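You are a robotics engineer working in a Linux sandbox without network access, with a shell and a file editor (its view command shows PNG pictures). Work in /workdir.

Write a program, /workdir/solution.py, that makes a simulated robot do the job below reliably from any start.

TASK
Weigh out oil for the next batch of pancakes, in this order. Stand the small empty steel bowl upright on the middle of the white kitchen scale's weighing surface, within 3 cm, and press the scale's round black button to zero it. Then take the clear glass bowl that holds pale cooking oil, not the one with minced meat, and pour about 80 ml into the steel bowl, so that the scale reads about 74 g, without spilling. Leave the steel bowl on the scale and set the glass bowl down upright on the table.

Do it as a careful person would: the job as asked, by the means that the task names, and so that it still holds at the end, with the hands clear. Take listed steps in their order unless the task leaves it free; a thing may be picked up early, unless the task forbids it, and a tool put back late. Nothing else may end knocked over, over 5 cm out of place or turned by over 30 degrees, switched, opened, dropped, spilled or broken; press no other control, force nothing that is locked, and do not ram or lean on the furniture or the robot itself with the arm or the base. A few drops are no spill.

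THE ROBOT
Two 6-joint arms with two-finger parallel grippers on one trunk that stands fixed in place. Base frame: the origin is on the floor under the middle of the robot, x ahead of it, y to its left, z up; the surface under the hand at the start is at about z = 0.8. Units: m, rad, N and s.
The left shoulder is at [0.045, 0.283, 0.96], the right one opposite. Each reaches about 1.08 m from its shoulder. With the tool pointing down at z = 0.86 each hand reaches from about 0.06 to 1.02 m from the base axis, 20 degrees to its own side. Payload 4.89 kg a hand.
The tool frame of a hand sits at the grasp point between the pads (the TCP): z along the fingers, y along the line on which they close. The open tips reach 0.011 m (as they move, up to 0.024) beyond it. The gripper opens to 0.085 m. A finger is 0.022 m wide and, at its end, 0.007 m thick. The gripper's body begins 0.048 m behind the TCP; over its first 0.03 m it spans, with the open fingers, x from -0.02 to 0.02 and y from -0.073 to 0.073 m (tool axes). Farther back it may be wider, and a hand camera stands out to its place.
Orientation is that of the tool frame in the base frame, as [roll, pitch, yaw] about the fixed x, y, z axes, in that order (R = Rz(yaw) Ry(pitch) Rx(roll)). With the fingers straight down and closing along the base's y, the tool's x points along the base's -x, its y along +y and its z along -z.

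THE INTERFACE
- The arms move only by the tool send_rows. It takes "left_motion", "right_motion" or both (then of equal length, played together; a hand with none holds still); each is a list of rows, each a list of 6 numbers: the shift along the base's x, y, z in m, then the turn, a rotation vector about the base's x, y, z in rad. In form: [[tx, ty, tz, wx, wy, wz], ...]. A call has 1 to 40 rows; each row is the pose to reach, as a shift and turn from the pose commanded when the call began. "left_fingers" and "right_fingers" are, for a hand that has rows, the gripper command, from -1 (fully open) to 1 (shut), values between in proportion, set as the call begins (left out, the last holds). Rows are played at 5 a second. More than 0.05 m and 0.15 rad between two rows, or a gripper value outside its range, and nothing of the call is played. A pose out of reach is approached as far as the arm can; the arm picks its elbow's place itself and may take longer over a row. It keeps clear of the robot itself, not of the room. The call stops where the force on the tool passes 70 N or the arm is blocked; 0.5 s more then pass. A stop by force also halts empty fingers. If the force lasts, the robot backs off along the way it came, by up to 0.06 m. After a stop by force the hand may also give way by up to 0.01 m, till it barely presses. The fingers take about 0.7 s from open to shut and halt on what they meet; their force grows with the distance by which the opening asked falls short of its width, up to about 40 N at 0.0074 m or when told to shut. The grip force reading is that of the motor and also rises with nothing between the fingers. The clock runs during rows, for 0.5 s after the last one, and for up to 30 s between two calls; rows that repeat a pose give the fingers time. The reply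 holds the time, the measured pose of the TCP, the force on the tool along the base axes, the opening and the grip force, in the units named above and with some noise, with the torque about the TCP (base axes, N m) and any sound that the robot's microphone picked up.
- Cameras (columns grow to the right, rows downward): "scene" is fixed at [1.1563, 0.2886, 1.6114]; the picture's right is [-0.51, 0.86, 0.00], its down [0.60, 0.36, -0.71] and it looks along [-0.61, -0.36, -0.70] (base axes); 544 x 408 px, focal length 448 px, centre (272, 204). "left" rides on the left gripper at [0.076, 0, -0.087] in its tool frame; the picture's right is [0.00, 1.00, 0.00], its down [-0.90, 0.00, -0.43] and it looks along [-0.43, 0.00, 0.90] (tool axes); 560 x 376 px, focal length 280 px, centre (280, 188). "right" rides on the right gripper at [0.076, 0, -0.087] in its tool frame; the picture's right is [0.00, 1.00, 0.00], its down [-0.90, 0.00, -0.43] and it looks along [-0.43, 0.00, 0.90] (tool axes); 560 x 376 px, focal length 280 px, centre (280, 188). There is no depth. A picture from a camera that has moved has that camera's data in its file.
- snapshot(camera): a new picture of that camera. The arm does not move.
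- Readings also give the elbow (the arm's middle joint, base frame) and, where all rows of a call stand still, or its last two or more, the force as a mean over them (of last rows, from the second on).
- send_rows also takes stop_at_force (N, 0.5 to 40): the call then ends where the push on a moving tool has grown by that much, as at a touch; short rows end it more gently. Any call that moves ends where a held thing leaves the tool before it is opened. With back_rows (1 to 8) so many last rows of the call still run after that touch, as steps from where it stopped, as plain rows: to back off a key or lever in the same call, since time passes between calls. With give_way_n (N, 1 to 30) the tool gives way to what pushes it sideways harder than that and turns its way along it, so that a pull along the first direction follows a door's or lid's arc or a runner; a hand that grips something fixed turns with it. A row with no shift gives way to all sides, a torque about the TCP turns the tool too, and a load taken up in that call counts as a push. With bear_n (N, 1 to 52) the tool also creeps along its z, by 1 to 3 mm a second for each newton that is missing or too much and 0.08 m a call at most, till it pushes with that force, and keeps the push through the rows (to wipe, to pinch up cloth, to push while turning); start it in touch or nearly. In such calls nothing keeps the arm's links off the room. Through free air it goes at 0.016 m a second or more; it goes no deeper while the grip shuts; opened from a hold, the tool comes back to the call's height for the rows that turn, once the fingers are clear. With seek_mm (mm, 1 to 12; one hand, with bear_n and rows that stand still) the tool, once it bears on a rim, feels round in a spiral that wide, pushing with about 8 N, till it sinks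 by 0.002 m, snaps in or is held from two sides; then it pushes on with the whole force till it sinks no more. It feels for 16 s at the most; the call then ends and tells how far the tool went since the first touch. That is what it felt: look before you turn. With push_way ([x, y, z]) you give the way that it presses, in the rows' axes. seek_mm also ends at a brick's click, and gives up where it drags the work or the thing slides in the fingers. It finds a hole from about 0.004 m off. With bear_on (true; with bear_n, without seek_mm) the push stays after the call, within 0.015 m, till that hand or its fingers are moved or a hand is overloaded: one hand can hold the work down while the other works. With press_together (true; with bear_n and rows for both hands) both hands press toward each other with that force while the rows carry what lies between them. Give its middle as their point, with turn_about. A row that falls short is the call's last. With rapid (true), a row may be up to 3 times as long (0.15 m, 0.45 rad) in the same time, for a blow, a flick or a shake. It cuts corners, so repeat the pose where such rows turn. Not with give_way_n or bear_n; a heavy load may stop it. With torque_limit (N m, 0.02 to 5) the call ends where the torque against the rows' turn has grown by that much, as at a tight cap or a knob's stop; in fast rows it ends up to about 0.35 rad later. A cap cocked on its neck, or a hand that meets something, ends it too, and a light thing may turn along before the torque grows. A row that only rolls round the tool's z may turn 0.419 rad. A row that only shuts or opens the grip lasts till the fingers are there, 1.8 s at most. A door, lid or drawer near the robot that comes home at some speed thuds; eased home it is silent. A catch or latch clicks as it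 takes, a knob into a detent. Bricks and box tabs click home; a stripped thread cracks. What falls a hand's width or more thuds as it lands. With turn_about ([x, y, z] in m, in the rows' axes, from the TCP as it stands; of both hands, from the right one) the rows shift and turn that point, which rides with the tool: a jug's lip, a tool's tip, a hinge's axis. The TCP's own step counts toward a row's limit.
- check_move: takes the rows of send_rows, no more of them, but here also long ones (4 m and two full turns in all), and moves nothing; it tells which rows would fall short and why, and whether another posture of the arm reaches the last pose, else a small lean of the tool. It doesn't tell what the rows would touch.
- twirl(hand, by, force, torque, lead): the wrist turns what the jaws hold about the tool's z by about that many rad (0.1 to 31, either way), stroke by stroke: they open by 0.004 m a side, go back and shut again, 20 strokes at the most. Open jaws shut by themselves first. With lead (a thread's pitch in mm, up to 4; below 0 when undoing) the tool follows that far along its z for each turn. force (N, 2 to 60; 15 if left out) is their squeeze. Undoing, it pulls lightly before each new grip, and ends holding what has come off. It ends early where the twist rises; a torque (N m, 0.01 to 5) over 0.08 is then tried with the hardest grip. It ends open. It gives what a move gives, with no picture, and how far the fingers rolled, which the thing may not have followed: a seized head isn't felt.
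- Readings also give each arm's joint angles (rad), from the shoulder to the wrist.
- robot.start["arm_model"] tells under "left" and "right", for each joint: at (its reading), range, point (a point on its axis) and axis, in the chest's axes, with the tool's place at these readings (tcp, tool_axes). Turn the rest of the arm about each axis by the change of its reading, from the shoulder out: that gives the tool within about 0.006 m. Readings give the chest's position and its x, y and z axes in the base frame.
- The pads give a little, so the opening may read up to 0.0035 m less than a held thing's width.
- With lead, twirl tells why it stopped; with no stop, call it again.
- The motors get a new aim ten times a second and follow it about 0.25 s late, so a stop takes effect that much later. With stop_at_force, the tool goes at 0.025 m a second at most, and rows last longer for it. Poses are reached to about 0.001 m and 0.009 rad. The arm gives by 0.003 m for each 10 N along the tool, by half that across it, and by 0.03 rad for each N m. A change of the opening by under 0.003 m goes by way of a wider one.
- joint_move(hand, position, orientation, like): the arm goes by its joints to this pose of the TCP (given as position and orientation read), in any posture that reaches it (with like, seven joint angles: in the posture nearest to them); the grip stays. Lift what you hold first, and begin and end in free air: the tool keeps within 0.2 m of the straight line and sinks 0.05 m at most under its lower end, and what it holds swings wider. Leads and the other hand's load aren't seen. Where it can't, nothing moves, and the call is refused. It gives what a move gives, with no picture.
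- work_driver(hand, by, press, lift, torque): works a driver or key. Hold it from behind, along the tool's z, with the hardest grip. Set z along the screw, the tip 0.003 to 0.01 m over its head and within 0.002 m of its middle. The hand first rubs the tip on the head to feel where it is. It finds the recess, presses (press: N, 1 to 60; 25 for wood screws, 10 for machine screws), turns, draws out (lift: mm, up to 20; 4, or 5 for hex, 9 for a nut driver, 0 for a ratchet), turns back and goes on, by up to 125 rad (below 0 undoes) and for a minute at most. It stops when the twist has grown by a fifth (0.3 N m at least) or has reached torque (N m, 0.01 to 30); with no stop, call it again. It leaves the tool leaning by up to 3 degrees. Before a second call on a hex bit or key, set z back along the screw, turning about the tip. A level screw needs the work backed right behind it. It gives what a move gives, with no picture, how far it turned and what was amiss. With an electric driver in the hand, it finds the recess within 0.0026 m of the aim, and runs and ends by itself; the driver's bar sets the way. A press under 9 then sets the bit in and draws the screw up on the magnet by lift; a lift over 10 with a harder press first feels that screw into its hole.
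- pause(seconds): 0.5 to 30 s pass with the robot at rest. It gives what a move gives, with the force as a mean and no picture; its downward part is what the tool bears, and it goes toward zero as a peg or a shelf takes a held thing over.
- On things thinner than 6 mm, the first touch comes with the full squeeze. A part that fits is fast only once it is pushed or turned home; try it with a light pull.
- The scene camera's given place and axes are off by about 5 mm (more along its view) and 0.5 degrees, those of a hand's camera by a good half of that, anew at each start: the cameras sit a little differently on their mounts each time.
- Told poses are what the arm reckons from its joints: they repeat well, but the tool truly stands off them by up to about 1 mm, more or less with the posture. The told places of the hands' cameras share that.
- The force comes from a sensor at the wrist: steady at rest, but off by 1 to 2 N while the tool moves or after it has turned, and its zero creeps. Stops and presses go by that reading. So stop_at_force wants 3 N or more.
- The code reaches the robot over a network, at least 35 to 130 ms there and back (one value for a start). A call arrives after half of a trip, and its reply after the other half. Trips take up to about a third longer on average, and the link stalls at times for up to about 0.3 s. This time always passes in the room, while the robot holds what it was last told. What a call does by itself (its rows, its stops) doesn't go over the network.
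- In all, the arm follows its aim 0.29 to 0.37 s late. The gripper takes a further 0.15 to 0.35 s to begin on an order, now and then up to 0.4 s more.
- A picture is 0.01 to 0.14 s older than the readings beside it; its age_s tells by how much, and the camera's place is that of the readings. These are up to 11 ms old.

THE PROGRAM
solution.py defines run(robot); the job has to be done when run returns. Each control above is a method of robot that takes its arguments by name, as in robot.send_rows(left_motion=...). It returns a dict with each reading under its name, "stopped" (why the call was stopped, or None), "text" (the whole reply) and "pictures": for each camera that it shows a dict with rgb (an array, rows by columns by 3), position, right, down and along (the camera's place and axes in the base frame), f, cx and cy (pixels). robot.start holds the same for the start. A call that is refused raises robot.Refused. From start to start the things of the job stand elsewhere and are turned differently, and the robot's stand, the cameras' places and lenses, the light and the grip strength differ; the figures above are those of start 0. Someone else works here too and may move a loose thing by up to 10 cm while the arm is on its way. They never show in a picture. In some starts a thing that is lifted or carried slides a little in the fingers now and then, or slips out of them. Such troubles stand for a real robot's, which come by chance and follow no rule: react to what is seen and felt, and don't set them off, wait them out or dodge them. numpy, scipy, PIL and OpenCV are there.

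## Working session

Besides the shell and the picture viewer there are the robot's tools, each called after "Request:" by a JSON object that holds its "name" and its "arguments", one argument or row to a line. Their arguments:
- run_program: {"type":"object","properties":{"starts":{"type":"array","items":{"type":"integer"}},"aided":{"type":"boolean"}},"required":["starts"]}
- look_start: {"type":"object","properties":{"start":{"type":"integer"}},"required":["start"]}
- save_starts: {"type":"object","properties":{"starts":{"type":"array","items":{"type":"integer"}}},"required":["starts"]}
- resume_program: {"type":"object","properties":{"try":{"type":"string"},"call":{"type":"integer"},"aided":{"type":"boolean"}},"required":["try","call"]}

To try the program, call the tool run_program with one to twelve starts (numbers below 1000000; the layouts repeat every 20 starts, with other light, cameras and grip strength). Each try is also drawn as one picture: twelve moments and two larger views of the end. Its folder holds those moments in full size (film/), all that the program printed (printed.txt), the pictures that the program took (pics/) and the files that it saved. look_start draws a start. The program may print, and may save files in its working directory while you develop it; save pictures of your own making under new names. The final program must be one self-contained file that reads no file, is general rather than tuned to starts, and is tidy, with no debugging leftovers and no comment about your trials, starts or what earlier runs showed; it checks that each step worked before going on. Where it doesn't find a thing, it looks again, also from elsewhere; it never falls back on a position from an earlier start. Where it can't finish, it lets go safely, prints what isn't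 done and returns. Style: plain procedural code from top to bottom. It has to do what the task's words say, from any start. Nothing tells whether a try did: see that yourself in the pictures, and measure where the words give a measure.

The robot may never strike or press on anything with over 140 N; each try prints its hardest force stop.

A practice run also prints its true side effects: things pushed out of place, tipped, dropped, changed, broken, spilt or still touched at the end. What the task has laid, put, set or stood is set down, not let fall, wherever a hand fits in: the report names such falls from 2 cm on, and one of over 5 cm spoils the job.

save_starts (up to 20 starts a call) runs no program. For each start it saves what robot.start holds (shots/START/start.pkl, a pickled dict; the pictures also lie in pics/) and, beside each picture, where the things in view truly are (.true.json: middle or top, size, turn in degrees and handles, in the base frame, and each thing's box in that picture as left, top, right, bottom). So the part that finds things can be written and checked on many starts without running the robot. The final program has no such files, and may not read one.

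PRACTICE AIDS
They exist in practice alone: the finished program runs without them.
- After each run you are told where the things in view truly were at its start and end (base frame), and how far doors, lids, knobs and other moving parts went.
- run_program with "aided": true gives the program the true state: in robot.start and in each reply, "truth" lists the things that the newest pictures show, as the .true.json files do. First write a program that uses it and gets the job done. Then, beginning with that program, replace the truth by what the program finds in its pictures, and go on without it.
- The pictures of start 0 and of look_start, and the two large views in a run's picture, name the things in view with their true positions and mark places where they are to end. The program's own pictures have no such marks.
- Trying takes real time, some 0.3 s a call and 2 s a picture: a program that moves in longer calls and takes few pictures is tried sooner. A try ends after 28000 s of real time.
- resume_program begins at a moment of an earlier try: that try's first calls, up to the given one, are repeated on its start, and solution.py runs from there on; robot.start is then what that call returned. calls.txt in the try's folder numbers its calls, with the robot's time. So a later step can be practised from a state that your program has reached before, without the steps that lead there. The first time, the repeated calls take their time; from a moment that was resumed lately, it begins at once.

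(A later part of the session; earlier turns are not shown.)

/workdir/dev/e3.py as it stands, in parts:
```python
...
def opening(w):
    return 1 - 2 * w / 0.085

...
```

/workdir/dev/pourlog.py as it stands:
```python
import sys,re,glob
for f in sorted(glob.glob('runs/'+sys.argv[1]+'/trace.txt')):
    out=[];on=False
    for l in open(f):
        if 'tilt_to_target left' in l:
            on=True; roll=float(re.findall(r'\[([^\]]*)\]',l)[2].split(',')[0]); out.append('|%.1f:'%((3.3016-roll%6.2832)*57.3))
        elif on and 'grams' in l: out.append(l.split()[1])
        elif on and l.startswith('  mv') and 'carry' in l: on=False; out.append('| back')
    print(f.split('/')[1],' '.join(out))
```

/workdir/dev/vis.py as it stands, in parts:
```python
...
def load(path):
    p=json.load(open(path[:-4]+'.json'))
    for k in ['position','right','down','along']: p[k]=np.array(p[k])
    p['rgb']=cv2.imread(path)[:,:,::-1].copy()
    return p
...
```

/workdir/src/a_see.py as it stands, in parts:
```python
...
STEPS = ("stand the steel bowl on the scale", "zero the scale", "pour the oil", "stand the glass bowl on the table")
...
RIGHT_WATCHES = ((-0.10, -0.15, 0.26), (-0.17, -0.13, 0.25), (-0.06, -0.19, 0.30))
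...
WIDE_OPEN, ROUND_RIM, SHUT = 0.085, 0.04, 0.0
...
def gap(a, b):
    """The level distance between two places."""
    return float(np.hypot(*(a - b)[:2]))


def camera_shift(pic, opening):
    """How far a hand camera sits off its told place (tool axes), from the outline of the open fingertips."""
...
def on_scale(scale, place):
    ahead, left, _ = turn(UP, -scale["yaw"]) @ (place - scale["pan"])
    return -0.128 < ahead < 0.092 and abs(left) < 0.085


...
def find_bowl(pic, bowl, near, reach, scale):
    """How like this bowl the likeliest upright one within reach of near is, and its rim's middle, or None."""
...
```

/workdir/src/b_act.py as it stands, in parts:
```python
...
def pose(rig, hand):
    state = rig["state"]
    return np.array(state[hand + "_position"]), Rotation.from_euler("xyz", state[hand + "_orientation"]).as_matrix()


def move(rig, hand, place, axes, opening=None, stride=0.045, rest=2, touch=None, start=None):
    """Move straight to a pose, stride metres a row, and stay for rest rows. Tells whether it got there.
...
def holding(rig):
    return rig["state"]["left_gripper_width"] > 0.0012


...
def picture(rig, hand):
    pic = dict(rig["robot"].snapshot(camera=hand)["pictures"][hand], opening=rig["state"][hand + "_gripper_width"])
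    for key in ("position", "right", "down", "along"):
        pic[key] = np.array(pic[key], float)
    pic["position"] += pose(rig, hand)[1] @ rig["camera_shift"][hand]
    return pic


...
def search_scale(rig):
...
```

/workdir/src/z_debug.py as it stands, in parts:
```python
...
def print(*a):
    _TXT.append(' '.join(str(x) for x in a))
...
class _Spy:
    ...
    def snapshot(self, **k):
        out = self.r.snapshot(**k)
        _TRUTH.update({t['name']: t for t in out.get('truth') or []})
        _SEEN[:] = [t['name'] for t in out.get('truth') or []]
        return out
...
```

```bash
cd /workdir && cat mk.sh && wc -l src/*.py && cat src/a_see.py
```

```text
#!/bin/bash
cd /workdir
if [ "$1" = final ]; then cat src/a_see.py src/b_act.py > solution.py; else cat src/a_see.py src/b_act.py src/z_debug.py > solution.py; fi
python -c "import ast;ast.parse(open('solution.py').read())" && wc -l solution.py
  312 src/a_see.py
  375 src/b_act.py
   63 src/z_debug.py
  750 total
"""Weigh out oil: steel bowl onto the scale, zero the scale, pour 74 g, set the glass bowl down.

The left hand carries both bowls, pinching their rims. The right hand presses the button and
its camera reads the display. Lengths are in metres and places are in the base frame.
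"""
import warnings

import cv2
import numpy as np
from scipy.spatial.transform import Rotation

TARGET_GRAMS = 74
STEPS = ("stand the steel bowl on the scale", "zero the scale", "pour the oil", "stand the glass bowl on the table")

AHEAD, LEFT, UP = np.eye(3)
FINGERS_DOWN = np.diag([-1.0, 1.0, -1.0])
CAMERA_AT = np.array([0.076, 0.0, -0.087])
CAMERA_AXES = Rotation.from_euler("zy", [np.pi / 2, -0.446]).as_matrix()
FINGER_OUTLINE = np.array([[0.008, 0.0075, 0.0], [0.008, 0.0075, 0.011], [0.008, 0.0, 0.011],
                           [-0.0115, 0.0, 0.011], [-0.0115, 0.0, -0.02]])

TABLE_Z = 0.8
PAN_Z = TABLE_Z + 0.018
PANEL_TO_PAN = 0.104
DISPLAY_HALF = (0.0115, 0.0295)
BUTTON_ASIDE, BUTTON_RADIUS, BUTTON_HEIGHT = -0.055, 0.0088, 0.003

# lean: the slope of the wall. bearings: the sides from which to pinch the rim, the best first.
STEEL = dict(name="steel bowl", radius=0.059, height=0.060, lean=0.22, bearings=(90, 130, 60))
GLASS = dict(name="oil bowl", radius=0.067, height=0.061, lean=0.16, bearings=(135, 165, 105))
# The radius of the oil's surface and its depth under the rim, from full to poured from.
POOLS = ((0.058, 0.035), (0.054, 0.043))

CLEAR_FIND = 0.25

# Where the left camera looks over the table: its place, and the point that it looks at.
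OVERVIEWS = (((0.45, 0.22, 1.43), (0.47, 0.22, 0.83)), ((0.62, 0.20, 1.28), (0.74, 0.16, 0.83)),
             ((0.55, 0.36, 1.28), (0.70, 0.18, 0.83)), ((0.42, 0.42, 1.30), (0.48, 0.44, 0.83)),
             ((0.50, 0.06, 1.32), (0.60, 0.04, 0.83)))
# Where a hand's camera watches the scale from, as offsets from the middle of the pan.
RIGHT_WATCHES = ((-0.10, -0.15, 0.26), (-0.17, -0.13, 0.25), (-0.06, -0.19, 0.30))
RIGHT_CLEAR, LEFT_WATCH = (-0.14, -0.23, 0.36), (-0.06, 0.17, 0.31)

WIDE_OPEN, ROUND_RIM, SHUT = 0.085, 0.04, 0.0
TIPS_BEYOND_TCP = 0.0233
PINCH_DEPTH = 0.006
HOVER = 0.185
CENTRED = 0.015
FIRST_TILT, LAST_TILT = 24, 55

# The display's characters, a millimetre to a cell.
FONT = """
....++++.........+++........++++.......+++++...........++.....++++++++......++++.....++++++++++.....++++........++++................
..+######+.....+###+......+######+....#######+........###+...+########+...+######+..+#########+...+######+....+######+..............
..###++###....#####+.....+###++###+..+##+++###+......+###+...+##+...+.....###++###...++++++###+..+##+..+##+..+###++###..............
.+##....##+..+++.##+.....+#+....##+..##+...+##+.....+####+...+#+.........+##....++.........+##...+##....##+..###....##+.............
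.+##....###......##+............##+.........##+.....##+##+...+#+.........##+...............+#+...##+....##+..##+....+##...+####++##.
.##+....+##......##+...........+##+........+##.....+#+.##+...+##+.++.....##+..............+##....+##....##+..##+....+##..+###++####.
.##+....+##......##+...........###.......++##+....+#+..##+...########+..+##++###+........+##+.....+##++##+...##+....###..###....###.
.##+....+##......##+..........###+......+###+.....#+...##+...+###++###+.+#########.......+#+......+######....+##+..+###++##+....+##.
.##+....+##......##+........+###+.......++###+...+#....##+....+.....###.+###+..+##+.....+##+......##++++##....#########++##+....+##.
.##+....+##......##+.......+###............+##+.+#+....##+..........+##.+##+....###.....###......##+....###....+##+++##.+##+....+##.
.##+....###......##+......+##+..............###.+##########+........+##..##+....+##....+##+.....+##+....+##.........+##.+##+....+##.
.+##....##+......##+......##+.......+++.....###.+##########+.++.....+##..##+....###....+##......+##+....+##.........##+.+##+....+##.
.+##+..+##+......##+.....###+.......+###...+##+........##+...##+...+##+..+##+..+##+....###.......###....###..+##...+##+..###...+###.
..+######+...++#######+.+#########+..+########.........##+...+########....########.....###.......+###++###+...#######+...+#########.
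...+####+....+#########..#########+...+#####+..........+#+....+#####+......+####+......+#+........+######+.....+####+.....+###+++##.
................................................................................................................................+##.
................................................................................................................................###.
.........................................................................................................................+##+..+##+.
..........................................................................................................................+######+..
............................................................................................................................++++....
"""
GLYPHS = np.hsplit(np.array([[".+#".index(c) / 2 for c in line] for line in FONT.split()], np.float32), 11)


# Seeing

def turn(axis, angle):
    return Rotation.from_rotvec(np.asarray(axis, float) * angle).as_matrix()


def gap(a, b):
    """The level distance between two places."""
    return float(np.hypot(*(a - b)[:2]))


def camera_shift(pic, opening):
    """How far a hand camera sits off its told place (tool axes), from the outline of the open fingertips."""
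    image = cv2.GaussianBlur(np.log(pic["rgb"].mean(axis=2) + 20).astype(np.float32), (0, 0), 0.8)
    corners = FINGER_OUTLINE + [0, opening / 2, 0]
    line = np.concatenate([np.linspace(a, b, 12)[1:-1] for a, b in zip(corners, corners[1:])])
    way = np.repeat(np.diff(corners, axis=0), 10, axis=0)
    line, way = np.r_[line, line * [1, -1, 1]], np.r_[way, way * [-1, 1, -1]]

    def pixels(points):
        rel = (points - CAMERA_AT) @ CAMERA_AXES
        return rel[..., :2] / rel[..., 2:] * pic["f"] + [pic["cx"] - 0.5, pic["cy"] - 0.5]

    tangent = pixels(line + 0.01 * way) - pixels(line)
    outward = tangent[:, ::-1] * [-1, 1] / np.linalg.norm(tangent, axis=1, keepdims=True)
    shift = np.zeros(3)
    for step, count, width in ((0.001, 14, 2.5), (0.00025, 6, 1.5)):
        span = slice(-count, count + 1)
        tries = shift + step * np.mgrid[span, span, span].reshape(3, -1).T
        edge = pixels(line - tries[:, None])
        outside, inside = [cv2.remap(image, (edge + side * outward).astype(np.float32), None, cv2.INTER_LINEAR)
                           for side in (width, -width)]
        score = np.tanh(outside - inside).mean(axis=1)
        shift = tries[score.argmax()]
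    return shift if score.max() > 0.25 else np.zeros(3)


def project(pic, points):
    """The pixel columns and rows of points, and whether they show clear of the fingers."""
    rel = points - pic["position"]
    depth = np.maximum(rel @ pic["along"], 1e-3)
    u = pic["cx"] + pic["f"] * (rel @ pic["right"]) / depth
    v = pic["cy"] + pic["f"] * (rel @ pic["down"]) / depth
    rows, cols = pic["rgb"].shape[:2]
    aside = np.abs(u - pic["cx"]) - 1100 * pic["opening"]
    below = v - 196 - 200 * pic["opening"]
    outer_edge = 38 + 0.75 * below + 1.3 * np.maximum(below - 55, 0)
    finger = (below > 0) & (aside > -15 - 0.2 * below) & (aside < outer_edge)
    seen = (u > 3) & (u < cols - 3) & (v > 3) & (v < rows - 26) & ~finger
    return (u - 0.5).astype(np.float32), (v - 0.5).astype(np.float32), seen


def plane_grid(half, step):
    """The forward and leftward offsets of the pixels of a view from above, forward being up."""
    ahead, left = [(n - np.arange(2 * n + 1)) * step for n in np.round(np.array(half) / step).astype(int)]
    return np.meshgrid(ahead, left, indexing="ij")


def flat_view(pic, centre, yaw, half, step):
    """The level plane through centre as seen from straight above, and where it shows."""
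    ahead, left = plane_grid(half, step)
    axes = turn(UP, yaw)
    u, v, seen = project(pic, centre + ahead[..., None] * axes[:, 0] + left[..., None] * axes[:, 1])
    rgb = pic["rgb"].astype(np.float32)
    shrink = step * pic["f"] / (pic["position"][2] - centre[2])
    if shrink > 1.2:
        rgb = cv2.GaussianBlur(rgb, (0, 0), 0.4 * shrink)
    return cv2.remap(rgb, u, v, cv2.INTER_LINEAR, borderMode=cv2.BORDER_REPLICATE), seen


def correlate(image, pattern, method=cv2.TM_CCORR):
    return cv2.matchTemplate(image.astype(np.float32), pattern.astype(np.float32), method)


def take_peak(score, step):
    """The top of a score map and its offset from the map's middle. The peak is then blanked out."""
    row, col = np.unravel_index(score.argmax(), score.shape)
    top = float(score[row, col])
    cv2.circle(score, (int(col), int(row)), int(0.008 / step), -1, -1)
    return top, step * np.array([(score.shape[0] - 1) / 2 - row, (score.shape[1] - 1) / 2 - col, 0])


def panel_pattern(step):
    """The brightness and the greenness of the scale's strip with the display and the button."""
    ahead, left = plane_grid((0.019, 0.072), step)
    display, text, button = [np.clip(0.5 + inside / (1.5 * step), 0, 1) for inside in (
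        np.minimum(DISPLAY_HALF[0] - abs(ahead), DISPLAY_HALF[1] - abs(left)),
        np.minimum(0.007 - abs(ahead), 0.017 - abs(left)),
        BUTTON_RADIUS - np.hypot(ahead, left - BUTTON_ASIDE))]
    return 1 - 0.3 * display - 0.15 * text - 0.7 * button, display


def match_panel(pic, centre, yaws, reach, step):
    """The best score, place and yaw for the scale's panel within reach of centre."""
    bright, display = panel_pattern(step)
    matches = []
    for yaw in yaws:
        view, seen = flat_view(pic, centre, yaw, (reach + 0.019, reach + 0.072), step)
        grey = view.mean(axis=2)
        green = (2 * view[..., 1] - view[..., 0] - view[..., 2]) / (grey + 20)
        score = 0.6 * correlate(grey, bright, cv2.TM_CCOEFF_NORMED)
        score += 0.4 * correlate(green, display, cv2.TM_CCOEFF_NORMED)
        score[correlate(seen, np.ones_like(bright)) < 0.93 * bright.size] = -1
        top, offset = take_peak(score, step)
        matches.append((top, centre + turn(UP, yaw) @ offset, yaw))
    return max(matches, key=lambda match: match[0])


def middle_of_view(pic):
    """The place on the table that the picture is centred on, and how far around it the picture is of use."""
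    height = pic["position"][2] - PAN_Z
    return pic["position"] - pic["along"] * height / pic["along"][2], 0.9 * height


def find_scale(pic, last=None):
    """The scale's panel, pan, button and yaw, or None. With last, it is looked for around that place only."""
    if last is None:
        centre, reach = middle_of_view(pic)
        score, panel, yaw = match_panel(pic, centre, np.radians(range(-180, 180, 10)), reach, 0.003)
    else:
        score, panel, yaw = match_panel(pic, last["panel"], last["yaw"] + np.radians(range(-40, 41, 10)), 0.14, 0.003)
    for step, degrees in ((0.0015, np.linspace(-6, 6, 7)), (0.0005, np.linspace(-1.6, 1.6, 9))):
        score, panel, yaw = match_panel(pic, panel, yaw + np.radians(degrees), 4 * step, step)
    if score < 0.72:
        return None
    ahead, left, _ = turn(UP, yaw).T
    return dict(panel=panel, yaw=yaw, pan=panel + PANEL_TO_PAN * ahead,
                button=panel + BUTTON_ASIDE * left + BUTTON_HEIGHT * UP)


def on_scale(scale, place):
    ahead, left, _ = turn(UP, -scale["yaw"]) @ (place - scale["pan"])
    return -0.128 < ahead < 0.092 and abs(left) < 0.085


def text_pattern(grams):
    """The ink of a reading as the display draws it, half a millimetre to a pixel."""
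    ink = np.hstack([GLYPHS[int(digit)] for digit in str(grams)] + [np.zeros((20, 7), np.float32), GLYPHS[10]])
    tall = 2 * min(1, 52 / ink.shape[1])
    wide = 0.973 * tall
    placing = np.array([[wide, 0, 53.5 - wide * (ink.shape[1] - 1) / 2], [0, tall, 19.5 - 9.5 * tall]])
    return cv2.GaussianBlur(cv2.warpAffine(ink, placing, (108, 40)), (0, 0), 0.9)


def read_display(pic, scale):
    """The grams that the display shows, or None where no one number fits clearly best."""
    view, _ = flat_view(pic, scale["panel"], scale["yaw"], DISPLAY_HALF, 0.0005)
    grey = cv2.GaussianBlur(view.mean(axis=2), (0, 0), 0.6)
    ink = 1 - grey / (cv2.blur(cv2.dilate(grey, np.ones((13, 13))), (13, 13)) + 1)
    fits = np.array([correlate(ink, text_pattern(grams), cv2.TM_CCOEFF_NORMED).max() for grams in range(200)])
    second, best = np.sort(fits)[-2:]
    return int(fits.argmax()) if best > 0.85 and best - second > 0.01 else None


def find_circles(pic, radius, centre, reach, step, count):
    """The level circles within reach of centre that edges run along best, as (score, middle)."""
    margin = radius + 0.012
    view, seen = flat_view(pic, centre, 0, (reach + margin, reach + margin), step)
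    pixel = np.linalg.norm(pic["position"] - centre) / pic["f"]
    view = cv2.GaussianBlur(np.log(view + 25), (0, 0), max(0.6, 0.5 * pixel / step))
    gx, gy = cv2.Sobel(view, cv2.CV_32F, 1, 0) / 8, cv2.Sobel(view, cv2.CV_32F, 0, 1) / 8
    xx, yy, xy = [cv2.GaussianBlur(product.mean(axis=2), (0, 0), max(0.5, 0.0007 / step))
                  for product in (gx * gx, gy * gy, gx * gy)]
    weight = seen / (xx + yy + (0.025 * step / max(pixel, 0.001)) ** 2)
    ahead, left = plane_grid((margin, margin), step)
    angle = 2 * np.arctan2(ahead, left)
    ring = np.exp(-0.5 * ((np.hypot(ahead, left) - radius) / max(0.0012, 0.6 * step)) ** 2)
    ring /= ring.sum()
    score = correlate((xx - yy) * weight, ring * np.cos(angle)) + correlate(2 * xy * weight, ring * np.sin(angle))
    score /= np.maximum(correlate(seen, ring), 0.6)
    return [(top, centre + offset) for top, offset in (take_peak(score, step) for _ in range(count))]


def ring_colours(pic, centre, inner, outer):
    """Colours on the level ring between two radii about centre, by angle and radius; NaN where hidden."""
    angles = np.linspace(0, 2 * np.pi, 72, endpoint=False)[:, None, None]
    radii = np.linspace(inner, outer, 7)[:, None]
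    u, v, seen = project(pic, centre + radii * (np.cos(angles) * AHEAD + np.sin(angles) * LEFT))
    colours = cv2.remap(cv2.GaussianBlur(pic["rgb"].astype(np.float32), (0, 0), 0.7), u, v, cv2.INTER_LINEAR)
    colours[~seen] = np.nan
    return colours


def yellowness(colours):
    return np.log(colours[..., :2].mean(axis=-1) + 15) - np.log(colours[..., 2] + 15)


def steel_likeness(pic, rim, sharpness):
    """Above zero for a sharp rim with a dark, grey wall inside it."""
    wall = ring_colours(pic, rim, STEEL["radius"] - 0.013, STEEL["radius"] - 0.004)
    around = ring_colours(pic, rim, STEEL["radius"] + 0.006, STEEL["radius"] + 0.02)
    shade = np.nanpercentile(wall.mean(axis=-1), 40) / (np.nanpercentile(around.mean(axis=-1), 60) + 1)
    tint = max(0, np.nanmedian(yellowness(wall)) - 0.7)
    return 2 * sharpness - 1.2 * shade - 2 * tint - 1


def oil_likeness(pic, rim, sharpness):
    """Above zero for a rim over a round, yellow pool that is smooth, unlike meat, and ringed by clear glass."""
    daylight = np.median(pic["rgb"][:int(pic["cy"]), :, 0]) + 15
    scores = [-1]
    for radius, depth in POOLS:
        roundness, level = find_circles(pic, radius, rim - depth * UP, 0.004, 0.001, 1)[0]
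        red = ring_colours(pic, level, radius - 0.04, radius - 0.006)[..., 0] + 15
        shore = yellowness(ring_colours(pic, level, radius - 0.008, radius - 0.004))
        glass = yellowness(ring_colours(pic, level, radius + 0.004, radius + 0.008))
        yellow = min(np.nanpercentile(shore, 75), 2)
        ringed = np.clip(np.nanpercentile((shore - glass).mean(axis=1), 25), -0.1, 0.3)
        grain = np.nanmedian(abs(np.diff(np.log(red), 2, axis=0)))
        even = min(np.nanpercentile(red, 10) / np.nanpercentile(red, 80), 0.8)
        bright = min(np.nanmedian(red) / daylight, 1.1)
        if yellow > 0.3 and np.isnan(red).mean() < 0.5:
            scores.append(0.75 * sharpness + roundness + 0.35 * yellow + 1.1 * ringed
                          - 16 * grain + 1.6 * even + 1.1 * bright - 3.35)
    return np.nanmax(scores)


def find_bowl(pic, bowl, near, reach, scale):
    """How like this bowl the likeliest upright one within reach of near is, and its rim's middle, or None."""
    likeness = steel_likeness if bowl is STEEL else oil_likeness
    best, found = 0, None
    for floor in (TABLE_Z, PAN_Z) if bowl is STEEL else (TABLE_Z,):
        centre = np.r_[near[:2], floor + bowl["height"]]
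        circles = [(bowl["radius"], 0)] + ([POOLS[0]] if bowl is GLASS else [])
        places = [place + depth * UP for radius, depth in circles
                  for _, place in find_circles(pic, radius, centre - depth * UP, reach, 0.002, 10)]
        for place in places:
            sharpness, rim = find_circles(pic, bowl["radius"], place, 0.005, 0.001, 1)[0]
            hidden = np.isnan(ring_colours(pic, rim, bowl["radius"], bowl["radius"])).mean()
            if sharpness < 0.25 or hidden > 0.6 or on_scale(scale, rim) != (floor == PAN_Z):
                continue
            with warnings.catch_warnings():
                warnings.simplefilter("ignore", RuntimeWarning)
                score = likeness(pic, rim, sharpness)
            if score > best:
                best, found = score, rim
    return best, found
```

```bash
cd /workdir && cat src/b_act.py
```

```text
# Moving and looking

def pose(rig, hand):
    state = rig["state"]
    return np.array(state[hand + "_position"]), Rotation.from_euler("xyz", state[hand + "_orientation"]).as_matrix()


def move(rig, hand, place, axes, opening=None, stride=0.045, rest=2, touch=None, start=None):
    """Move straight to a pose, stride metres a row, and stay for rest rows. Tells whether it got there.

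    With touch, the move ends at a push of that force. start is the pose last commanded, for steps
    that are finer than the measured pose can tell.
    """
    here, facing = start or pose(rig, hand)
    way = np.r_[place - here, Rotation.from_matrix(axes @ facing.T).as_rotvec()]
    length = max(np.linalg.norm(way[:3]), np.linalg.norm(way[3:]) / 3)
    count = int(np.clip(np.ceil(length / stride), 1, 40 - rest))
    call = {hand + "_motion": [(way * min(row / count, 1)).tolist() for row in range(1, count + rest + 1)]}
    if opening is not None:
        call[hand + "_fingers"] = 1 - 2 * opening / WIDE_OPEN
    if touch:
        call["stop_at_force"] = touch
    rig["state"] = rig["robot"].send_rows(**call)
    return not rig["state"]["stopped"] and np.linalg.norm(pose(rig, hand)[0] - place) < 0.01


def set_fingers(rig, hand, opening):
    move(rig, hand, *pose(rig, hand), opening=opening, rest=6)


def holding(rig):
    return rig["state"]["left_gripper_width"] > 0.0012


def aim(rig, hand, eye, target):
    """Put a hand's camera at eye, with target in the part of its picture that the open fingers leave free."""
    along = np.subtract(target, eye) / np.linalg.norm(np.subtract(target, eye))
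    down = np.cross(along, LEFT) / np.linalg.norm(np.cross(along, LEFT))
    axes = np.c_[np.cross(down, along), down, along] @ turn(AHEAD, -0.25) @ CAMERA_AXES.T
    place = eye - axes @ CAMERA_AT
    if np.linalg.norm(place - pose(rig, hand)[0]) > 0.01:
        move(rig, hand, place, axes, opening=WIDE_OPEN, rest=5)


def aim_at_scale(rig, hand, offset):
    scale = rig["scale"]
    aim(rig, hand, scale["pan"] + offset, (scale["pan"] + scale["panel"]) / 2 + 0.02 * UP)


def picture(rig, hand):
    pic = dict(rig["robot"].snapshot(camera=hand)["pictures"][hand], opening=rig["state"][hand + "_gripper_width"])
    for key in ("position", "right", "down", "along"):
        pic[key] = np.array(pic[key], float)
    pic["position"] += pose(rig, hand)[1] @ rig["camera_shift"][hand]
    return pic


def look_at_scale(rig, hand):
    """From where the hand is: the rim of the steel bowl on or by the scale and the grams shown, each or None."""
    pic = picture(rig, hand)
    scale = find_scale(pic, rig["scale"])
    rig["scale"] = scale or rig["scale"]
    _, rim = find_bowl(pic, STEEL, rig["scale"]["pan"], 0.12, rig["scale"])
    return rim, read_display(pic, scale) if scale else None


def centred(rig, rim):
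    return rim is not None and gap(rim, rig["scale"]["pan"]) < CENTRED


def check_scale(rig):
    """Whether the steel bowl stands on the middle of the pan, and the grams shown or None."""
    for _ in rig["watches"]:
        aim_at_scale(rig, "right", rig["watches"][0])
        rim, grams = look_at_scale(rig, "right")
        if rim is not None and (grams is not None or not centred(rig, rim)):
            break
        rig["watches"] = rig["watches"][1:] + rig["watches"][:1]
    return centred(rig, rim), grams


def search_scale(rig):
    for eye, target in OVERVIEWS:
        aim(rig, "left", eye, target)
        scale = find_scale(picture(rig, "left"))
        if scale:
            return scale
    raise RuntimeError("the scale was not found")


def search_bowl(rig, bowl, first_view):
    """Look over the table from one place after another till the bowl shows clearly. Gives its rim's middle."""
    best, found = 0, None
    for view in range(first_view, first_view + len(OVERVIEWS)):
        aim(rig, "left", *OVERVIEWS[view % len(OVERVIEWS)])
        pic = picture(rig, "left")
        score, rim = find_bowl(pic, bowl, *middle_of_view(pic), rig["scale"])
        if score > best:
            best, found = score, rim
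        if best > CLEAR_FIND:
            break
    if found is None:
        raise RuntimeError(f"the {bowl['name']} was not found standing upright")
    return found


# Handling a bowl

def rim_pose(bowl, rim, bearing):
    """The pose that pinches the bowl's wall on the side that bearing points to."""
    side = turn(UP, bearing) @ AHEAD
    axes = turn(UP, bearing - np.pi / 2) @ turn(AHEAD, -bowl["lean"]) @ FINGERS_DOWN
    return rim + bowl["radius"] * side - PINCH_DEPTH * UP, axes


def hover_over(rig, bowl, rim, bearing):
    """Follow the bowl from above till it is seen where it was expected. Gives its rim's middle, or None."""
    for _ in range(3):
        place, axes = rim_pose(bowl, rim, bearing)
        move(rig, "left", place + HOVER * UP, axes, opening=ROUND_RIM, rest=4)
        score, seen = find_bowl(picture(rig, "left"), bowl, rim, 0.13, rig["scale"])
        if score < CLEAR_FIND:
            break
        if gap(seen, rim) < 0.02:
            return seen
        rim = seen
    return None


def withdraw(rig):
    """Let go of what the left hand holds, draw it back along its fingers and raise it."""
    if rig["grasp"] and holding(rig):
        set_fingers(rig, "left", ROUND_RIM)
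    rig["grasp"] = None
    place, axes = pose(rig, "left")
    move(rig, "left", place - 0.05 * axes[:, 2], axes, stride=0.025, rest=0)
    move(rig, "left", np.r_[place[:2], max(place[2] + 0.05, PAN_Z + 0.04 + HOVER)], axes)


def pinch(rig, bowl, rim, bearing, wary):
    """Go down round the rim while the bowl stays put, grip it and lift it a little. Tells whether it is held.

    The fingers hide much of the bowl on the way. If wary, losing sight of it counts as its having moved.
    """
    place, axes = rim_pose(bowl, rim, bearing)
    for back, touch in ((0.05, None), (0, 5)):
        if not move(rig, "left", place - back * axes[:, 2], axes, stride=0.03, touch=touch):
            return False
        _, seen = find_bowl(picture(rig, "left"), bowl, rim, 0.12, rig["scale"])
        if (wary and back > 0) if seen is None else gap(seen, rim) > 0.008:
            return False
    set_fingers(rig, "left", SHUT)
    rig["grasp"] = dict(rim=rim, place=place, axes=axes, bearing=bearing)
    if not holding(rig) or rig["state"]["left_gripper_width"] > 0.012:
        return False
    move(rig, "left", place + 0.012 * UP, axes, stride=0.005)
    return holding(rig)


def pick_up(rig, bowl, rim=None):
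    """Find the bowl, or start from where its rim was just seen, and take it in the left hand."""
    first_view = 0 if bowl is STEEL else 1
    for attempt in range(8):
        bearing = np.radians(bowl["bearings"][attempt // 2 % len(bowl["bearings"])])
        if rim is None:
            rim = search_bowl(rig, bowl, first_view + attempt)
        rim = hover_over(rig, bowl, rim, bearing)
        if rim is None:
            continue
        if pinch(rig, bowl, rim, bearing, wary=attempt % 2 == 0):
            return rig["grasp"]
        print(f"The {bowl['name']} is not in the hand; looking again.")
        withdraw(rig)
    raise RuntimeError(f"the {bowl['name']} could not be picked up")


def carry(rig, poses, stride):
    """Carry what is held through poses. Tells whether it got there, still in the hand."""
    return all(holding(rig) and move(rig, "left", *goal, stride=stride, rest=1) for goal in poses) and holding(rig)


def set_down(rig, place, axes):
    """Lower what is held till it stands, and let go. It stands near place, or higher if it slid in the fingers."""
    for _ in range(3):
        if not holding(rig):
            break
        before = pose(rig, "left")[0][2]
        move(rig, "left", place - 0.025 * UP, axes, stride=0.003, rest=0, touch=4)
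        after = pose(rig, "left")[0][2]
        if after < place[2] + 0.004 or before - after < 0.002:
            break
    withdraw(rig)


def put_back(rig):
    """Set what is held down where it was taken from, and raise the hand."""
    if rig["grasp"]:
        place, axes = rig["grasp"]["place"], rig["grasp"]["axes"]
        above = place + 0.03 * UP
        carry(rig, [(np.r_[place[:2], max(pose(rig, "left")[0][2], above[2])], axes), (above, axes)], 0.015)
        set_down(rig, place, axes)


# The steps of the job

def carry_to_pan(rig, grasp):
    """Carry the steel bowl low along the front of the table to the pan. Gives the place to set it down, or None."""
    to_hand = grasp["place"] - grasp["rim"]
    height = PAN_Z + STEEL["height"] + 0.025
    x, y, _ = grasp["rim"]
    way = [(x, y), (min(x, rig["scale"]["pan"][0]), y)]
    for _ in range(3):
        pan = rig["scale"]["pan"]
        if not carry(rig, [(np.r_[point, height] + to_hand, grasp["axes"]) for point in way + [pan[:2]]], 0.02):
            break
        rig["scale"] = find_scale(picture(rig, "right"), rig["scale"]) or rig["scale"]
        if gap(rig["scale"]["pan"], pan) < 0.008:
            return pan + STEEL["height"] * UP + to_hand
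        way = []
    return None


def stand_on_scale(rig):
    """Stand the steel bowl on the middle of the pan."""
    aim_at_scale(rig, "right", RIGHT_CLEAR)
    rim = None
    for _ in range(5):
        grasp = pick_up(rig, STEEL, rim)
        place = carry_to_pan(rig, grasp)
        if place is None:
            put_back(rig)
        else:
            set_down(rig, place, grasp["axes"])
        aim_at_scale(rig, "left", LEFT_WATCH)
        rim, _ = look_at_scale(rig, "left")
        if centred(rig, rim):
            return
        print("The steel bowl is not on the middle of the pan; taking it again.")
    raise RuntimeError("the steel bowl would not stay on the middle of the pan")


def press_zero(rig):
    """Press the button, coming in low from the side while the left camera checks that nothing has moved."""
    aim_at_scale(rig, "left", LEFT_WATCH)
    button = rig["scale"]["button"]
    away = (button - rig["scale"]["pan"]) * [1, 1, 0] / gap(button, rig["scale"]["pan"])
    axes = turn(UP, np.arctan2(-away[1], -away[0])) @ FINGERS_DOWN
    touching = button + TIPS_BEYOND_TCP * UP
    pressed = False
    for out, up, touch in ((0.07, 0.11, None), (0.07, 0.012, None), (0.035, 0.012, 4), (0, 0.012, 4)):
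        arrived = move(rig, "right", touching + out * away + up * UP, axes, opening=SHUT, stride=0.03, touch=touch)
        rim, _ = look_at_scale(rig, "left")
        if not arrived or not centred(rig, rim) or gap(rig["scale"]["button"], button) > 0.008:
            break
    else:
        move(rig, "right", touching - 0.008 * UP, axes, stride=0.003, rest=1, touch=5)
        pressed = bool(rig["state"]["stopped"])
    move(rig, "right", np.r_[pose(rig, "right")[0][:2], touching[2] + 0.12], axes, stride=0.03, rest=0)
    return pressed


def pouring_pose(grasp, steel_rim, tilt):
    """The pose that holds the glass bowl's lip over the steel bowl, tilted to the right by so many degrees."""
    lip = grasp["rim"] - (GLASS["radius"] + 0.002) * turn(UP, grasp["bearing"]) @ AHEAD
    turning = turn(AHEAD, np.radians(tilt)) @ turn(UP, np.pi / 2 - grasp["bearing"])
    height = np.interp(tilt, (0, 30, 50), (0.082, 0.062, 0.045))
    return steel_rim + 0.01 * LEFT + height * UP + turning @ (grasp["place"] - lip), turning @ grasp["axes"]


def has_slid(rig, grasp):
    """Whether the level glass bowl, by its rim and its oil, hangs lower in the fingers than it was gripped."""
    pic = picture(rig, "left")
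    place, axes = pose(rig, "left")
    gripped = place + axes @ grasp["axes"].T @ (grasp["rim"] - grasp["place"])

    def fit(drop):
        rim, *pools = [find_circles(pic, radius, gripped + drop * axes[:, 2] - depth * UP, 0.004, 0.001, 1)[0][0]
                       for radius, depth in ((GLASS["radius"], 0), *POOLS)]
        return rim + max(pools)

    return max(np.arange(-0.006, 0.025, 0.003), key=fit) > 0.007


def tilt_to_target(rig, grasp, steel_rim, first_tilt):
    """Tilt the glass bowl in ever smaller steps till the scale shows the target or something is amiss.

    The oil runs on for a while after each step, so near the target the reading has to settle first.
    Gives the tilt reached and the last reading.
    """
    tilt = last = 0
    while holding(rig) and tilt < LAST_TILT:
        in_place, grams = check_scale(rig)
        if grams is None or not in_place or gap(rig["scale"]["pan"], steel_rim) > 0.01:
            break
        if grams >= TARGET_GRAMS - 1:
            return tilt, grams
        if grams > max(last, TARGET_GRAMS / 2):
            rig["state"] = rig["robot"].pause(seconds=3)
        else:
            start = pouring_pose(grasp, steel_rim, tilt)
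            tilt += np.clip(0.07 * (TARGET_GRAMS - grams), 0.25, 2.5) if tilt else first_tilt
            move(rig, "left", *pouring_pose(grasp, steel_rim, tilt), stride=0.01, rest=18, start=start)
        last = max(last, grams)
    return tilt, last


def pour(rig, first_tilt, wary):
    """Take the glass bowl, pour from it and stand it where it was. Gives the tilt reached.

    If wary, a bowl that has slid in the fingers on the way is put back unpoured, to be gripped anew.
    """
    grasp = pick_up(rig, GLASS)
    steel_rim = rig["scale"]["pan"] + STEEL["height"] * UP
    tilt = 0
    arrived = carry(rig, [(grasp["place"] + 0.1 * UP, grasp["axes"]), pouring_pose(grasp, steel_rim, 0)], 0.015)
    if arrived and wary and has_slid(rig, grasp):
        print("The oil bowl has slid in the fingers; putting it back for a new grip.")
    elif arrived:
        tilt, grams = tilt_to_target(rig, grasp, steel_rim, first_tilt)
        carry(rig, [pouring_pose(grasp, steel_rim, back) for back in (30, 15, 0) if back < tilt], 0.015)
        if grams >= TARGET_GRAMS - 1:
            rig["undone"] = STEPS[3:]
    if not holding(rig):
        print("The oil bowl has left the hand; looking for it.")
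    put_back(rig)
    if hover_over(rig, GLASS, grasp["rim"], grasp["bearing"]) is None:
        search_bowl(rig, GLASS, 1)
    if tilt >= LAST_TILT:
        raise RuntimeError("too little oil reached the steel bowl")
    return tilt


def weigh_out(rig):
    """Look at the scale and do the first step that does not hold, till all of them hold. Gives the grams shown."""
    rig["scale"] = search_scale(rig)
    stand_on_scale(rig)
    zeroed, tilt = False, 0
    for attempt in range(12):
        in_place, grams = check_scale(rig)
        poured = tilt > 0
        if not in_place:
            print("The steel bowl is not on the middle of the pan; taking it again.")
            rig["undone"] = STEPS
            stand_on_scale(rig)
            zeroed = poured
        elif not poured and not (zeroed and grams == 0):
            rig["undone"] = STEPS[1:]
            zeroed = press_zero(rig)
        elif grams is None:
            raise RuntimeError("the display could not be read")
        elif grams < TARGET_GRAMS - 3:
            rig["undone"] = STEPS[2:]
            tilt = max(tilt, pour(rig, max(FIRST_TILT, tilt - 4), wary=attempt < 5))
        else:
            return grams
    raise RuntimeError("a step failed again and again")


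def run(robot):
    start = robot.start
    shifts = {hand: camera_shift(start["pictures"][hand], start[hand + "_gripper_width"]) for hand in ("left", "right")}
    rig = dict(robot=robot, state=start, camera_shift=shifts, scale=None, grasp=None, watches=RIGHT_WATCHES, undone=STEPS)
    try:
        grams = weigh_out(rig)
        if grams > 1.1 * TARGET_GRAMS:
            print(f"Not done as asked: the scale reads {grams} g, not about {TARGET_GRAMS} g.")
        else:
            print(f"Done: the scale reads {grams} g.")
    except (RuntimeError, robot.Refused) as reason:
        put_back(rig)
        print(f"Stopped because {reason}. Not done: {'; '.join(rig['undone'])}.")
    if rig["scale"]:
        aim_at_scale(rig, "right", RIGHT_CLEAR)
```

```bash
cd /workdir && cat src/z_debug.py; ls; ls dev
```

```text
# ---- development wrappers
import pickle as _pickle, time as _time
_LOG = []
_TXT = []
_print = print
def print(*a):
    _TXT.append(' '.join(str(x) for x in a))
def _r(v):
    return None if v is None else np.round(v, 3).tolist()
_picture, _find_bowl, _move, _read, _find_scale, _run = picture, find_bowl, move, read_display, find_scale, run
import inspect as _inspect
def _who():
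    return '>'.join(f.function for f in _inspect.stack()[2:5][::-1] if not f.function.startswith(('_', '<', 'run', 'weigh')))
class _Spy:
    def __init__(self, robot):
        self.__dict__['r'] = robot
    def __getattr__(self, name):
        return getattr(self.r, name)
    def snapshot(self, **k):
        out = self.r.snapshot(**k)
        _TRUTH.update({t['name']: t for t in out.get('truth') or []})
        _SEEN[:] = [t['name'] for t in out.get('truth') or []]
        return out
_TRUTH, _SEEN = {}, []
def picture(rig, hand):
    pic = _picture(rig, hand)
    _LOG.append(dict(tag='%d %s' % (len(_LOG), _who()), cam=hand, pic=pic, pose=pose(rig, hand), left=pose(rig, 'left'), held=rig['grasp'], truth=dict(_TRUTH), seen=list(_SEEN)))
    s = ''
    p, R = pose(rig, 'left')
    for n in ('steel bowl', 'oil bowl'):
        if n in _SEEN:
            t = _TRUTH[n]
            s += ' | %s %s t%s y%s' % (n[:3], t['centre'], t['tilt'], t['yaw'])
            loc = R.T @ (np.array(t['centre']) - p)
            if rig['grasp'] and np.linalg.norm(loc) < 0.1: s += ' in-hand %s' % np.round(loc * 1000)
    print('PIC', _LOG[-1]['tag'], hand, 't', rig['state']['time'], s)
    return pic
def find_bowl(pic, bowl, near, reach, scale):
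    r = _find_bowl(pic, bowl, near, reach, scale)
    print('     ', bowl['name'], round(float(r[0]), 2), _r(r[1]))
    return r
def find_scale(pic, last=None):
    r = _find_scale(pic, last)
    print('      scale', r and (_r(r['pan']), _r(r['yaw'])))
    return r
def read_display(pic, scale):
    r = _read(pic, scale)
    print('      grams', r)
    return r
def move(rig, hand, place, axes, **k):
    r = _move(rig, hand, place, axes, **k)
    s = rig['state']
    print('  mv', _who(), hand, _r(place), r, 'at', s[hand + '_position'], s[hand + '_orientation'], 'F', s[hand + '_ft_force'], 'T', s[hand + '_torque'], 'w', s[hand + '_gripper_width'], s['stopped'] or '', [l for l in s['text'].split('\n') if 'heard' in l] or '')
    return r
def run(robot):
    try:
        _run(_Spy(robot))
    finally:
        _pickle.dump(_LOG, open('log.pkl', 'wb'))
        open('trace.txt', 'w').write('\n'.join(_TXT) + '\n')
        _print('\n'.join(t for t in _TXT if not t.startswith((' ', 'PIC'))))
dev
mk.sh
out
pics
runs
shots
solution.py
src
start0
data.py
e1.py
e2.py
e3.py
e4.py
lib.py
ml.py
mont.py
mr.py
ocr.py
pourlog.py
see.py
summ.py
t_all.py
t_cal.py
t_cal2.py
t_cand.py
t_crop.py
t_disp.py
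t_feat.py
t_feat2.py
t_feat3.py
t_geo.py
t_glyph.py
t_hand.py
t_id.py
t_ocr.py
t_ring.py
t_scale.py
t_x.py
vis.py
```

```bash
cd /workdir && cp -r src src_v11 && python - <<'EOF'
import re
p='src/b_act.py'
s=open(p).read()

s=s.replace('''    for back, touch in ((0.05, None), (0, 5)):
        if not move(rig, "left", place - back * axes[:, 2], axes, stride=0.03, touch=touch):
            return False
        _, seen = find_bowl(picture(rig, "left"), bowl, rim, 0.12, rig["scale"])
        if (wary and back > 0) if seen is None else gap(seen, rim) > 0.008:
            return False
''','''    for back, touch, must_see in ((0.05, None, wary), (0, 5, False)):
        if not move(rig, "left", place - back * axes[:, 2], axes, stride=0.03, touch=touch):
            return False
        _, seen = find_bowl(picture(rig, "left"), bowl, rim, 0.12, rig["scale"])
        has_moved = must_see if seen is None else gap(seen, rim) > 0.008
        if has_moved:
            return False
''')
s=s.replace('''def pose(rig, hand):
    state''','''def pose(rig, hand):
    """The measured place and axes of a hand's tool."""
    state''')
s=s.replace('''def holding(rig):
''','''def holding(rig):
    """Whether a bowl's wall keeps the shut left fingers apart."""
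''')
s=s.replace('''def picture(rig, hand):
    pic = dict(rig["robot"].snapshot(camera=hand)["pictures"][hand], opening=rig["state"][hand + "_gripper_width"])
''','''def picture(rig, hand):
    """A new picture from a hand's camera, with the camera's corrected place and the fingers' opening."""
    pic = dict(rig["robot"].snapshot(camera=hand)["pictures"][hand], opening=rig["state"][hand + "_gripper_width"])
''')
s=s.replace('''def search_scale(rig):
''','''def search_scale(rig):
    """Look over the table from one place after another till the scale shows."""
''')
s=s.replace('''    start = robot.start
    shifts = {hand: camera_shift(start["pictures"][hand], start[hand + "_gripper_width"]) for hand in ("left", "right")}
    rig = dict(robot=robot, state=start, camera_shift=shifts, scale=None, grasp=None, watches=RIGHT_WATCHES, undone=STEPS)
''','''    start = robot.start
    shifts = {hand: camera_shift(start["pictures"][hand], start[hand + "_gripper_width"])
              for hand in ("left", "right")}
    rig = dict(robot=robot, state=start, camera_shift=shifts, scale=None, grasp=None,
               watches=RIGHT_WATCHES, undone=STEPS)
''')
open(p,'w').write(s)
p='src/a_see.py'
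s=open(p).read()
s=s.replace('''CLEAR_FIND = 0.25
''','''# The likeness above which a bowl counts as found beyond doubt.
CLEAR_FIND = 0.25
''')
s=s.replace('''WIDE_OPEN, ROUND_RIM, SHUT = 0.085, 0.04, 0.0
TIPS_BEYOND_TCP = 0.0233
PINCH_DEPTH = 0.006
HOVER = 0.185
CENTRED = 0.015
FIRST_TILT, LAST_TILT = 24, 55
''','''WIDE_OPEN, ROUND_RIM, SHUT = 0.085, 0.04, 0.0  # openings of the fingers
TIPS_BEYOND_TCP = 0.0233  # with the fingers shut
PINCH_DEPTH = 0.006  # of the TCP under a rim
HOVER = 0.185  # the height over a rim from which the hand's camera sees the whole bowl
CENTRED = 0.015  # how far from the pan's middle the steel bowl may stand
FIRST_TILT, LAST_TILT = 24, 55  # degrees: before the oil reaches the lip, and when the bowl is about empty
''')
s=s.replace('''def on_scale(scale, place):
''','''def on_scale(scale, place):
    """Whether a place lies over the scale."""
''')
open(p,'w').write(s)
EOF
awk 'length>120 {print FILENAME": "FNR": "length}' src/*.py | grep -v z_debug | head -30
ls runs | tail -30; python dev/pourlog.py '011_*' | head -40
```

```text
src/a_see.py: 54: 132
src/a_see.py: 55: 132
src/a_see.py: 56: 132
src/a_see.py: 57: 132
src/a_see.py: 58: 132
src/a_see.py: 59: 132
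src/a_see.py: 60: 132
src/a_see.py: 61: 132
src/a_see.py: 62: 132
src/a_see.py: 63: 132
src/a_see.py: 64: 132
src/a_see.py: 65: 132
src/a_see.py: 66: 132
src/a_see.py: 67: 132
src/a_see.py: 68: 132
src/a_see.py: 69: 132
src/a_see.py: 70: 132
src/a_see.py: 71: 132
src/a_see.py: 72: 132
src/a_see.py: 73: 132
006_start4
006_start5
006_start6
006_start7
006_start8
006_start9
008_start3
008_start6
009_start0
009_start10
009_start11
009_start12
009_start13
009_start14
009_start19
009_start7
010_start24
010_start9
011_start12
011_start21
011_start22
011_start25
011_start27
011_start28
011_start35
011_start36
011_start37
011_start38
011_start39
011_start7
011_start12 |23.6: 0 |26.3: 0 |28.7: 0 |31.3: 0 |33.9: 9 |36.3: 26 |38.7: 46 48 47 |40.8: 62 62 |41.5: 67 70 70 |41.7: 70 |41.9: 72 73 | back
011_start21 |24.0: 0 |26.4: 0 |29.0: 0 |31.4: 0 |34.1: 7 |36.4: 25 |39.0: 47 50 53 51 |40.8: 59 61 61 |41.5: 66 68 68 |41.9: 69 69 |42.2: 69 |42.6: 70 70 |42.8: 70 |43.2: 72 72 |43.4: 75 | back
011_start22 |24.2: 0 |26.6: 0 |29.0: 0 |31.7: 0 |34.0: 6 |36.6: 27 |39.1: 47 50 51 51 |40.8: 60 62 62 |41.3: 65 68 70 71 73 | back
011_start25 |24.0: 0 |26.7: 0 |29.3: 0 |31.8: 0 |34.1: 11 |36.6: 27 |39.2: 48 50 48 |41.1: 63 66 66 |41.5: 67 67 |42.0: 69 70 70 |42.1: 70 |42.6: 71 71 |42.8: 74 | back
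011_start27 |23.8: 0 |26.4: 0 |28.7: 0 |31.4: 0 |33.7: 3 |36.2: 21 |38.7: 43 45 46 45 |40.9: 58 61 63 63 |41.6: 65 65 |42.5: 68 70 70 |42.5: 70 |42.9: 71 71 |43.1: 74 | back
011_start28 |24.0: 0 |26.3: 0 |28.8: 0 |31.4: 0 |33.8: 5 |36.3: 26 |38.9: 45 49 51 50 |40.5: 58 60 61 61 |41.3: 64 64 |42.1: 68 68 |42.6: 74 | back
011_start35 |23.7: 0 |26.3: 0 |29.1: 0 |31.3: 0 |34.0: 7 |36.5: 30 |38.9: 47 50 52 50 |40.8: 60 64 65 65 |41.2: 66 66 |41.9: 71 74 | back
011_start36 |24.2: 0 |26.4: 0 |29.3: 0 |31.5: 0 |34.2: 8 |36.7: 30 |39.4: 49 55 58 59 61 59 |40.0: 62 62 |40.9: 64 67 69 71 71 |41.3: 72 72 |41.5: 74 | back
011_start37 |24.0: 0 |26.4: 0 |28.9: 0 |31.1: 0 |34.1: 8 |36.6: 27 |38.9: 45 49 51 50 |40.8: 60 64 64 |41.2: 65 65 |42.1: 69 71 73 | back
011_start38 |24.0: 0 |26.3: 0 |29.1: 0 |31.4: 0 |34.1: 6 |36.5: 24 |39.1: 44 47 48 47 |40.8: 58 62 62 |41.7: 66 68 68 |42.2: 70 70 |42.6: 72 74 | back
011_start39 |23.8: 0 |26.3: 0 |28.9: 0 |31.4: 0 |33.8: 0 |36.5: 24 |38.8: 44 46 44 |40.9: 60 63 63 |41.9: 66 66 |42.4: 68 69 69 |42.6: 73 | back
011_start7 |23.9: 0 |26.6: 0 |28.9: 0 |31.4: 0 |34.1: 9 |36.6: 24 |39.1: 46 47 47 |41.1: 59 62 63 63 |42.0: 66 68 68 |42.1: 68 |42.5: 70 70 |42.9: 72 74 | back
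```

```bash
cd /workdir && python - <<'EOF'
import pickle
for s in range(0,20):
    d=pickle.load(open(f'shots/{s}/start.pkl','rb'))
    print(s,d['left_position'],d['right_position'])
EOF
cat runs/011_start7/calls.txt | head -80
```

```text
0 [0.5088, 0.2352, 1.1514] [0.5177, -0.2149, 1.1609]
1 [0.5221, 0.3846, 1.1076] [0.5376, -0.1572, 1.1551]
2 [0.5566, 0.3181, 1.1657] [0.601, -0.1847, 1.1089]
3 [0.4883, 0.2753, 1.1282] [0.5425, -0.1395, 1.1268]
4 [0.516, 0.2199, 1.1448] [0.5295, -0.1841, 1.1396]
5 [0.546, 0.387, 1.0944] [0.5459, -0.1286, 1.1154]
6 [0.6067, 0.3299, 1.1237] [0.5221, -0.2036, 1.117]
7 [0.5196, 0.209, 1.1173] [0.5515, -0.2672, 1.1171]
8 [0.4411, 0.3456, 1.1732] [0.4742, 0.0025, 1.1131]
9 [0.585, 0.3155, 1.1609] [0.5429, -0.1381, 1.0954]
10 [0.5286, 0.1868, 1.0956] [0.5255, -0.1957, 1.1354]
11 [0.4765, 0.2955, 1.1885] [0.5356, -0.1642, 1.0955]
12 [0.5139, 0.2246, 1.1986] [0.5366, -0.1635, 1.1491]
13 [0.4748, 0.2975, 1.1973] [0.5337, -0.1715, 1.114]
14 [0.6003, 0.3641, 1.1214] [0.5498, -0.1062, 1.0906]
15 [0.5359, 0.3407, 1.1587] [0.5476, -0.1214, 1.1189]
16 [0.4988, 0.255, 1.1818] [0.5443, -0.1364, 1.1246]
17 [0.4879, 0.2759, 1.1751] [0.5514, -0.0992, 1.1017]
18 [0.5825, 0.3232, 1.1615] [0.5302, -0.1804, 1.1274]
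19 [0.5053, 0.2433, 1.1986] [0.6022, -0.1989, 1.1]
1 3.3 s send_rows
2 3.4 s snapshot
3 7.2 s send_rows
4 7.3 s snapshot
5 10.8 s send_rows
6 10.9 s snapshot
7 13.4 s send_rows
8 13.4 s snapshot
9 16.9 s send_rows
10 17.0 s snapshot
11 20.1 s send_rows
12 21.8 s send_rows
13 23.1 s send_rows
14 25.1 s send_rows
15 28.0 s send_rows
16 28.0 s snapshot
17 30.9 s send_rows
18 33.6 s send_rows
19 34.9 s send_rows
20 36.7 s send_rows
21 39.0 s send_rows
22 39.0 s snapshot
23 42.1 s send_rows
24 42.1 s snapshot
25 45.3 s send_rows
26 45.4 s snapshot
27 48.0 s send_rows
28 48.1 s snapshot
29 51.2 s send_rows
30 51.2 s snapshot
31 54.3 s send_rows
32 54.4 s snapshot
33 56.9 s send_rows
34 58.6 s send_rows
35 61.3 s send_rows
36 61.4 s snapshot
37 64.5 s send_rows
38 64.6 s snapshot
39 68.0 s send_rows
40 68.1 s snapshot
41 70.9 s send_rows
42 71.0 s snapshot
43 74.9 s send_rows
44 74.9 s snapshot
45 78.4 s send_rows
46 80.1 s send_rows
47 82.2 s send_rows
48 86.8 s send_rows
49 86.8 s snapshot
50 87.3 s snapshot
51 94.9 s send_rows
52 95.0 s snapshot
53 100.3 s send_rows
54 100.4 s snapshot
55 105.6 s send_rows
56 105.7 s snapshot
57 111.0 s send_rows
58 111.0 s snapshot
59 116.2 s send_rows
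60 116.3 s snapshot
61 121.5 s send_rows
62 121.5 s snapshot
63 126.8 s send_rows
64 126.9 s snapshot
65 131.0 s pause
66 131.0 s snapshot
67 135.1 s pause
68 135.2 s snapshot
69 140.4 s send_rows
70 140.4 s snapshot
71 144.6 s pause
72 144.7 s snapshot
73 148.6 s pause
74 148.7 s snapshot
75 152.6 s pause
76 152.7 s snapshot
77 157.6 s send_rows
78 157.7 s snapshot
79 161.8 s pause
80 161.8 s snapshot
```

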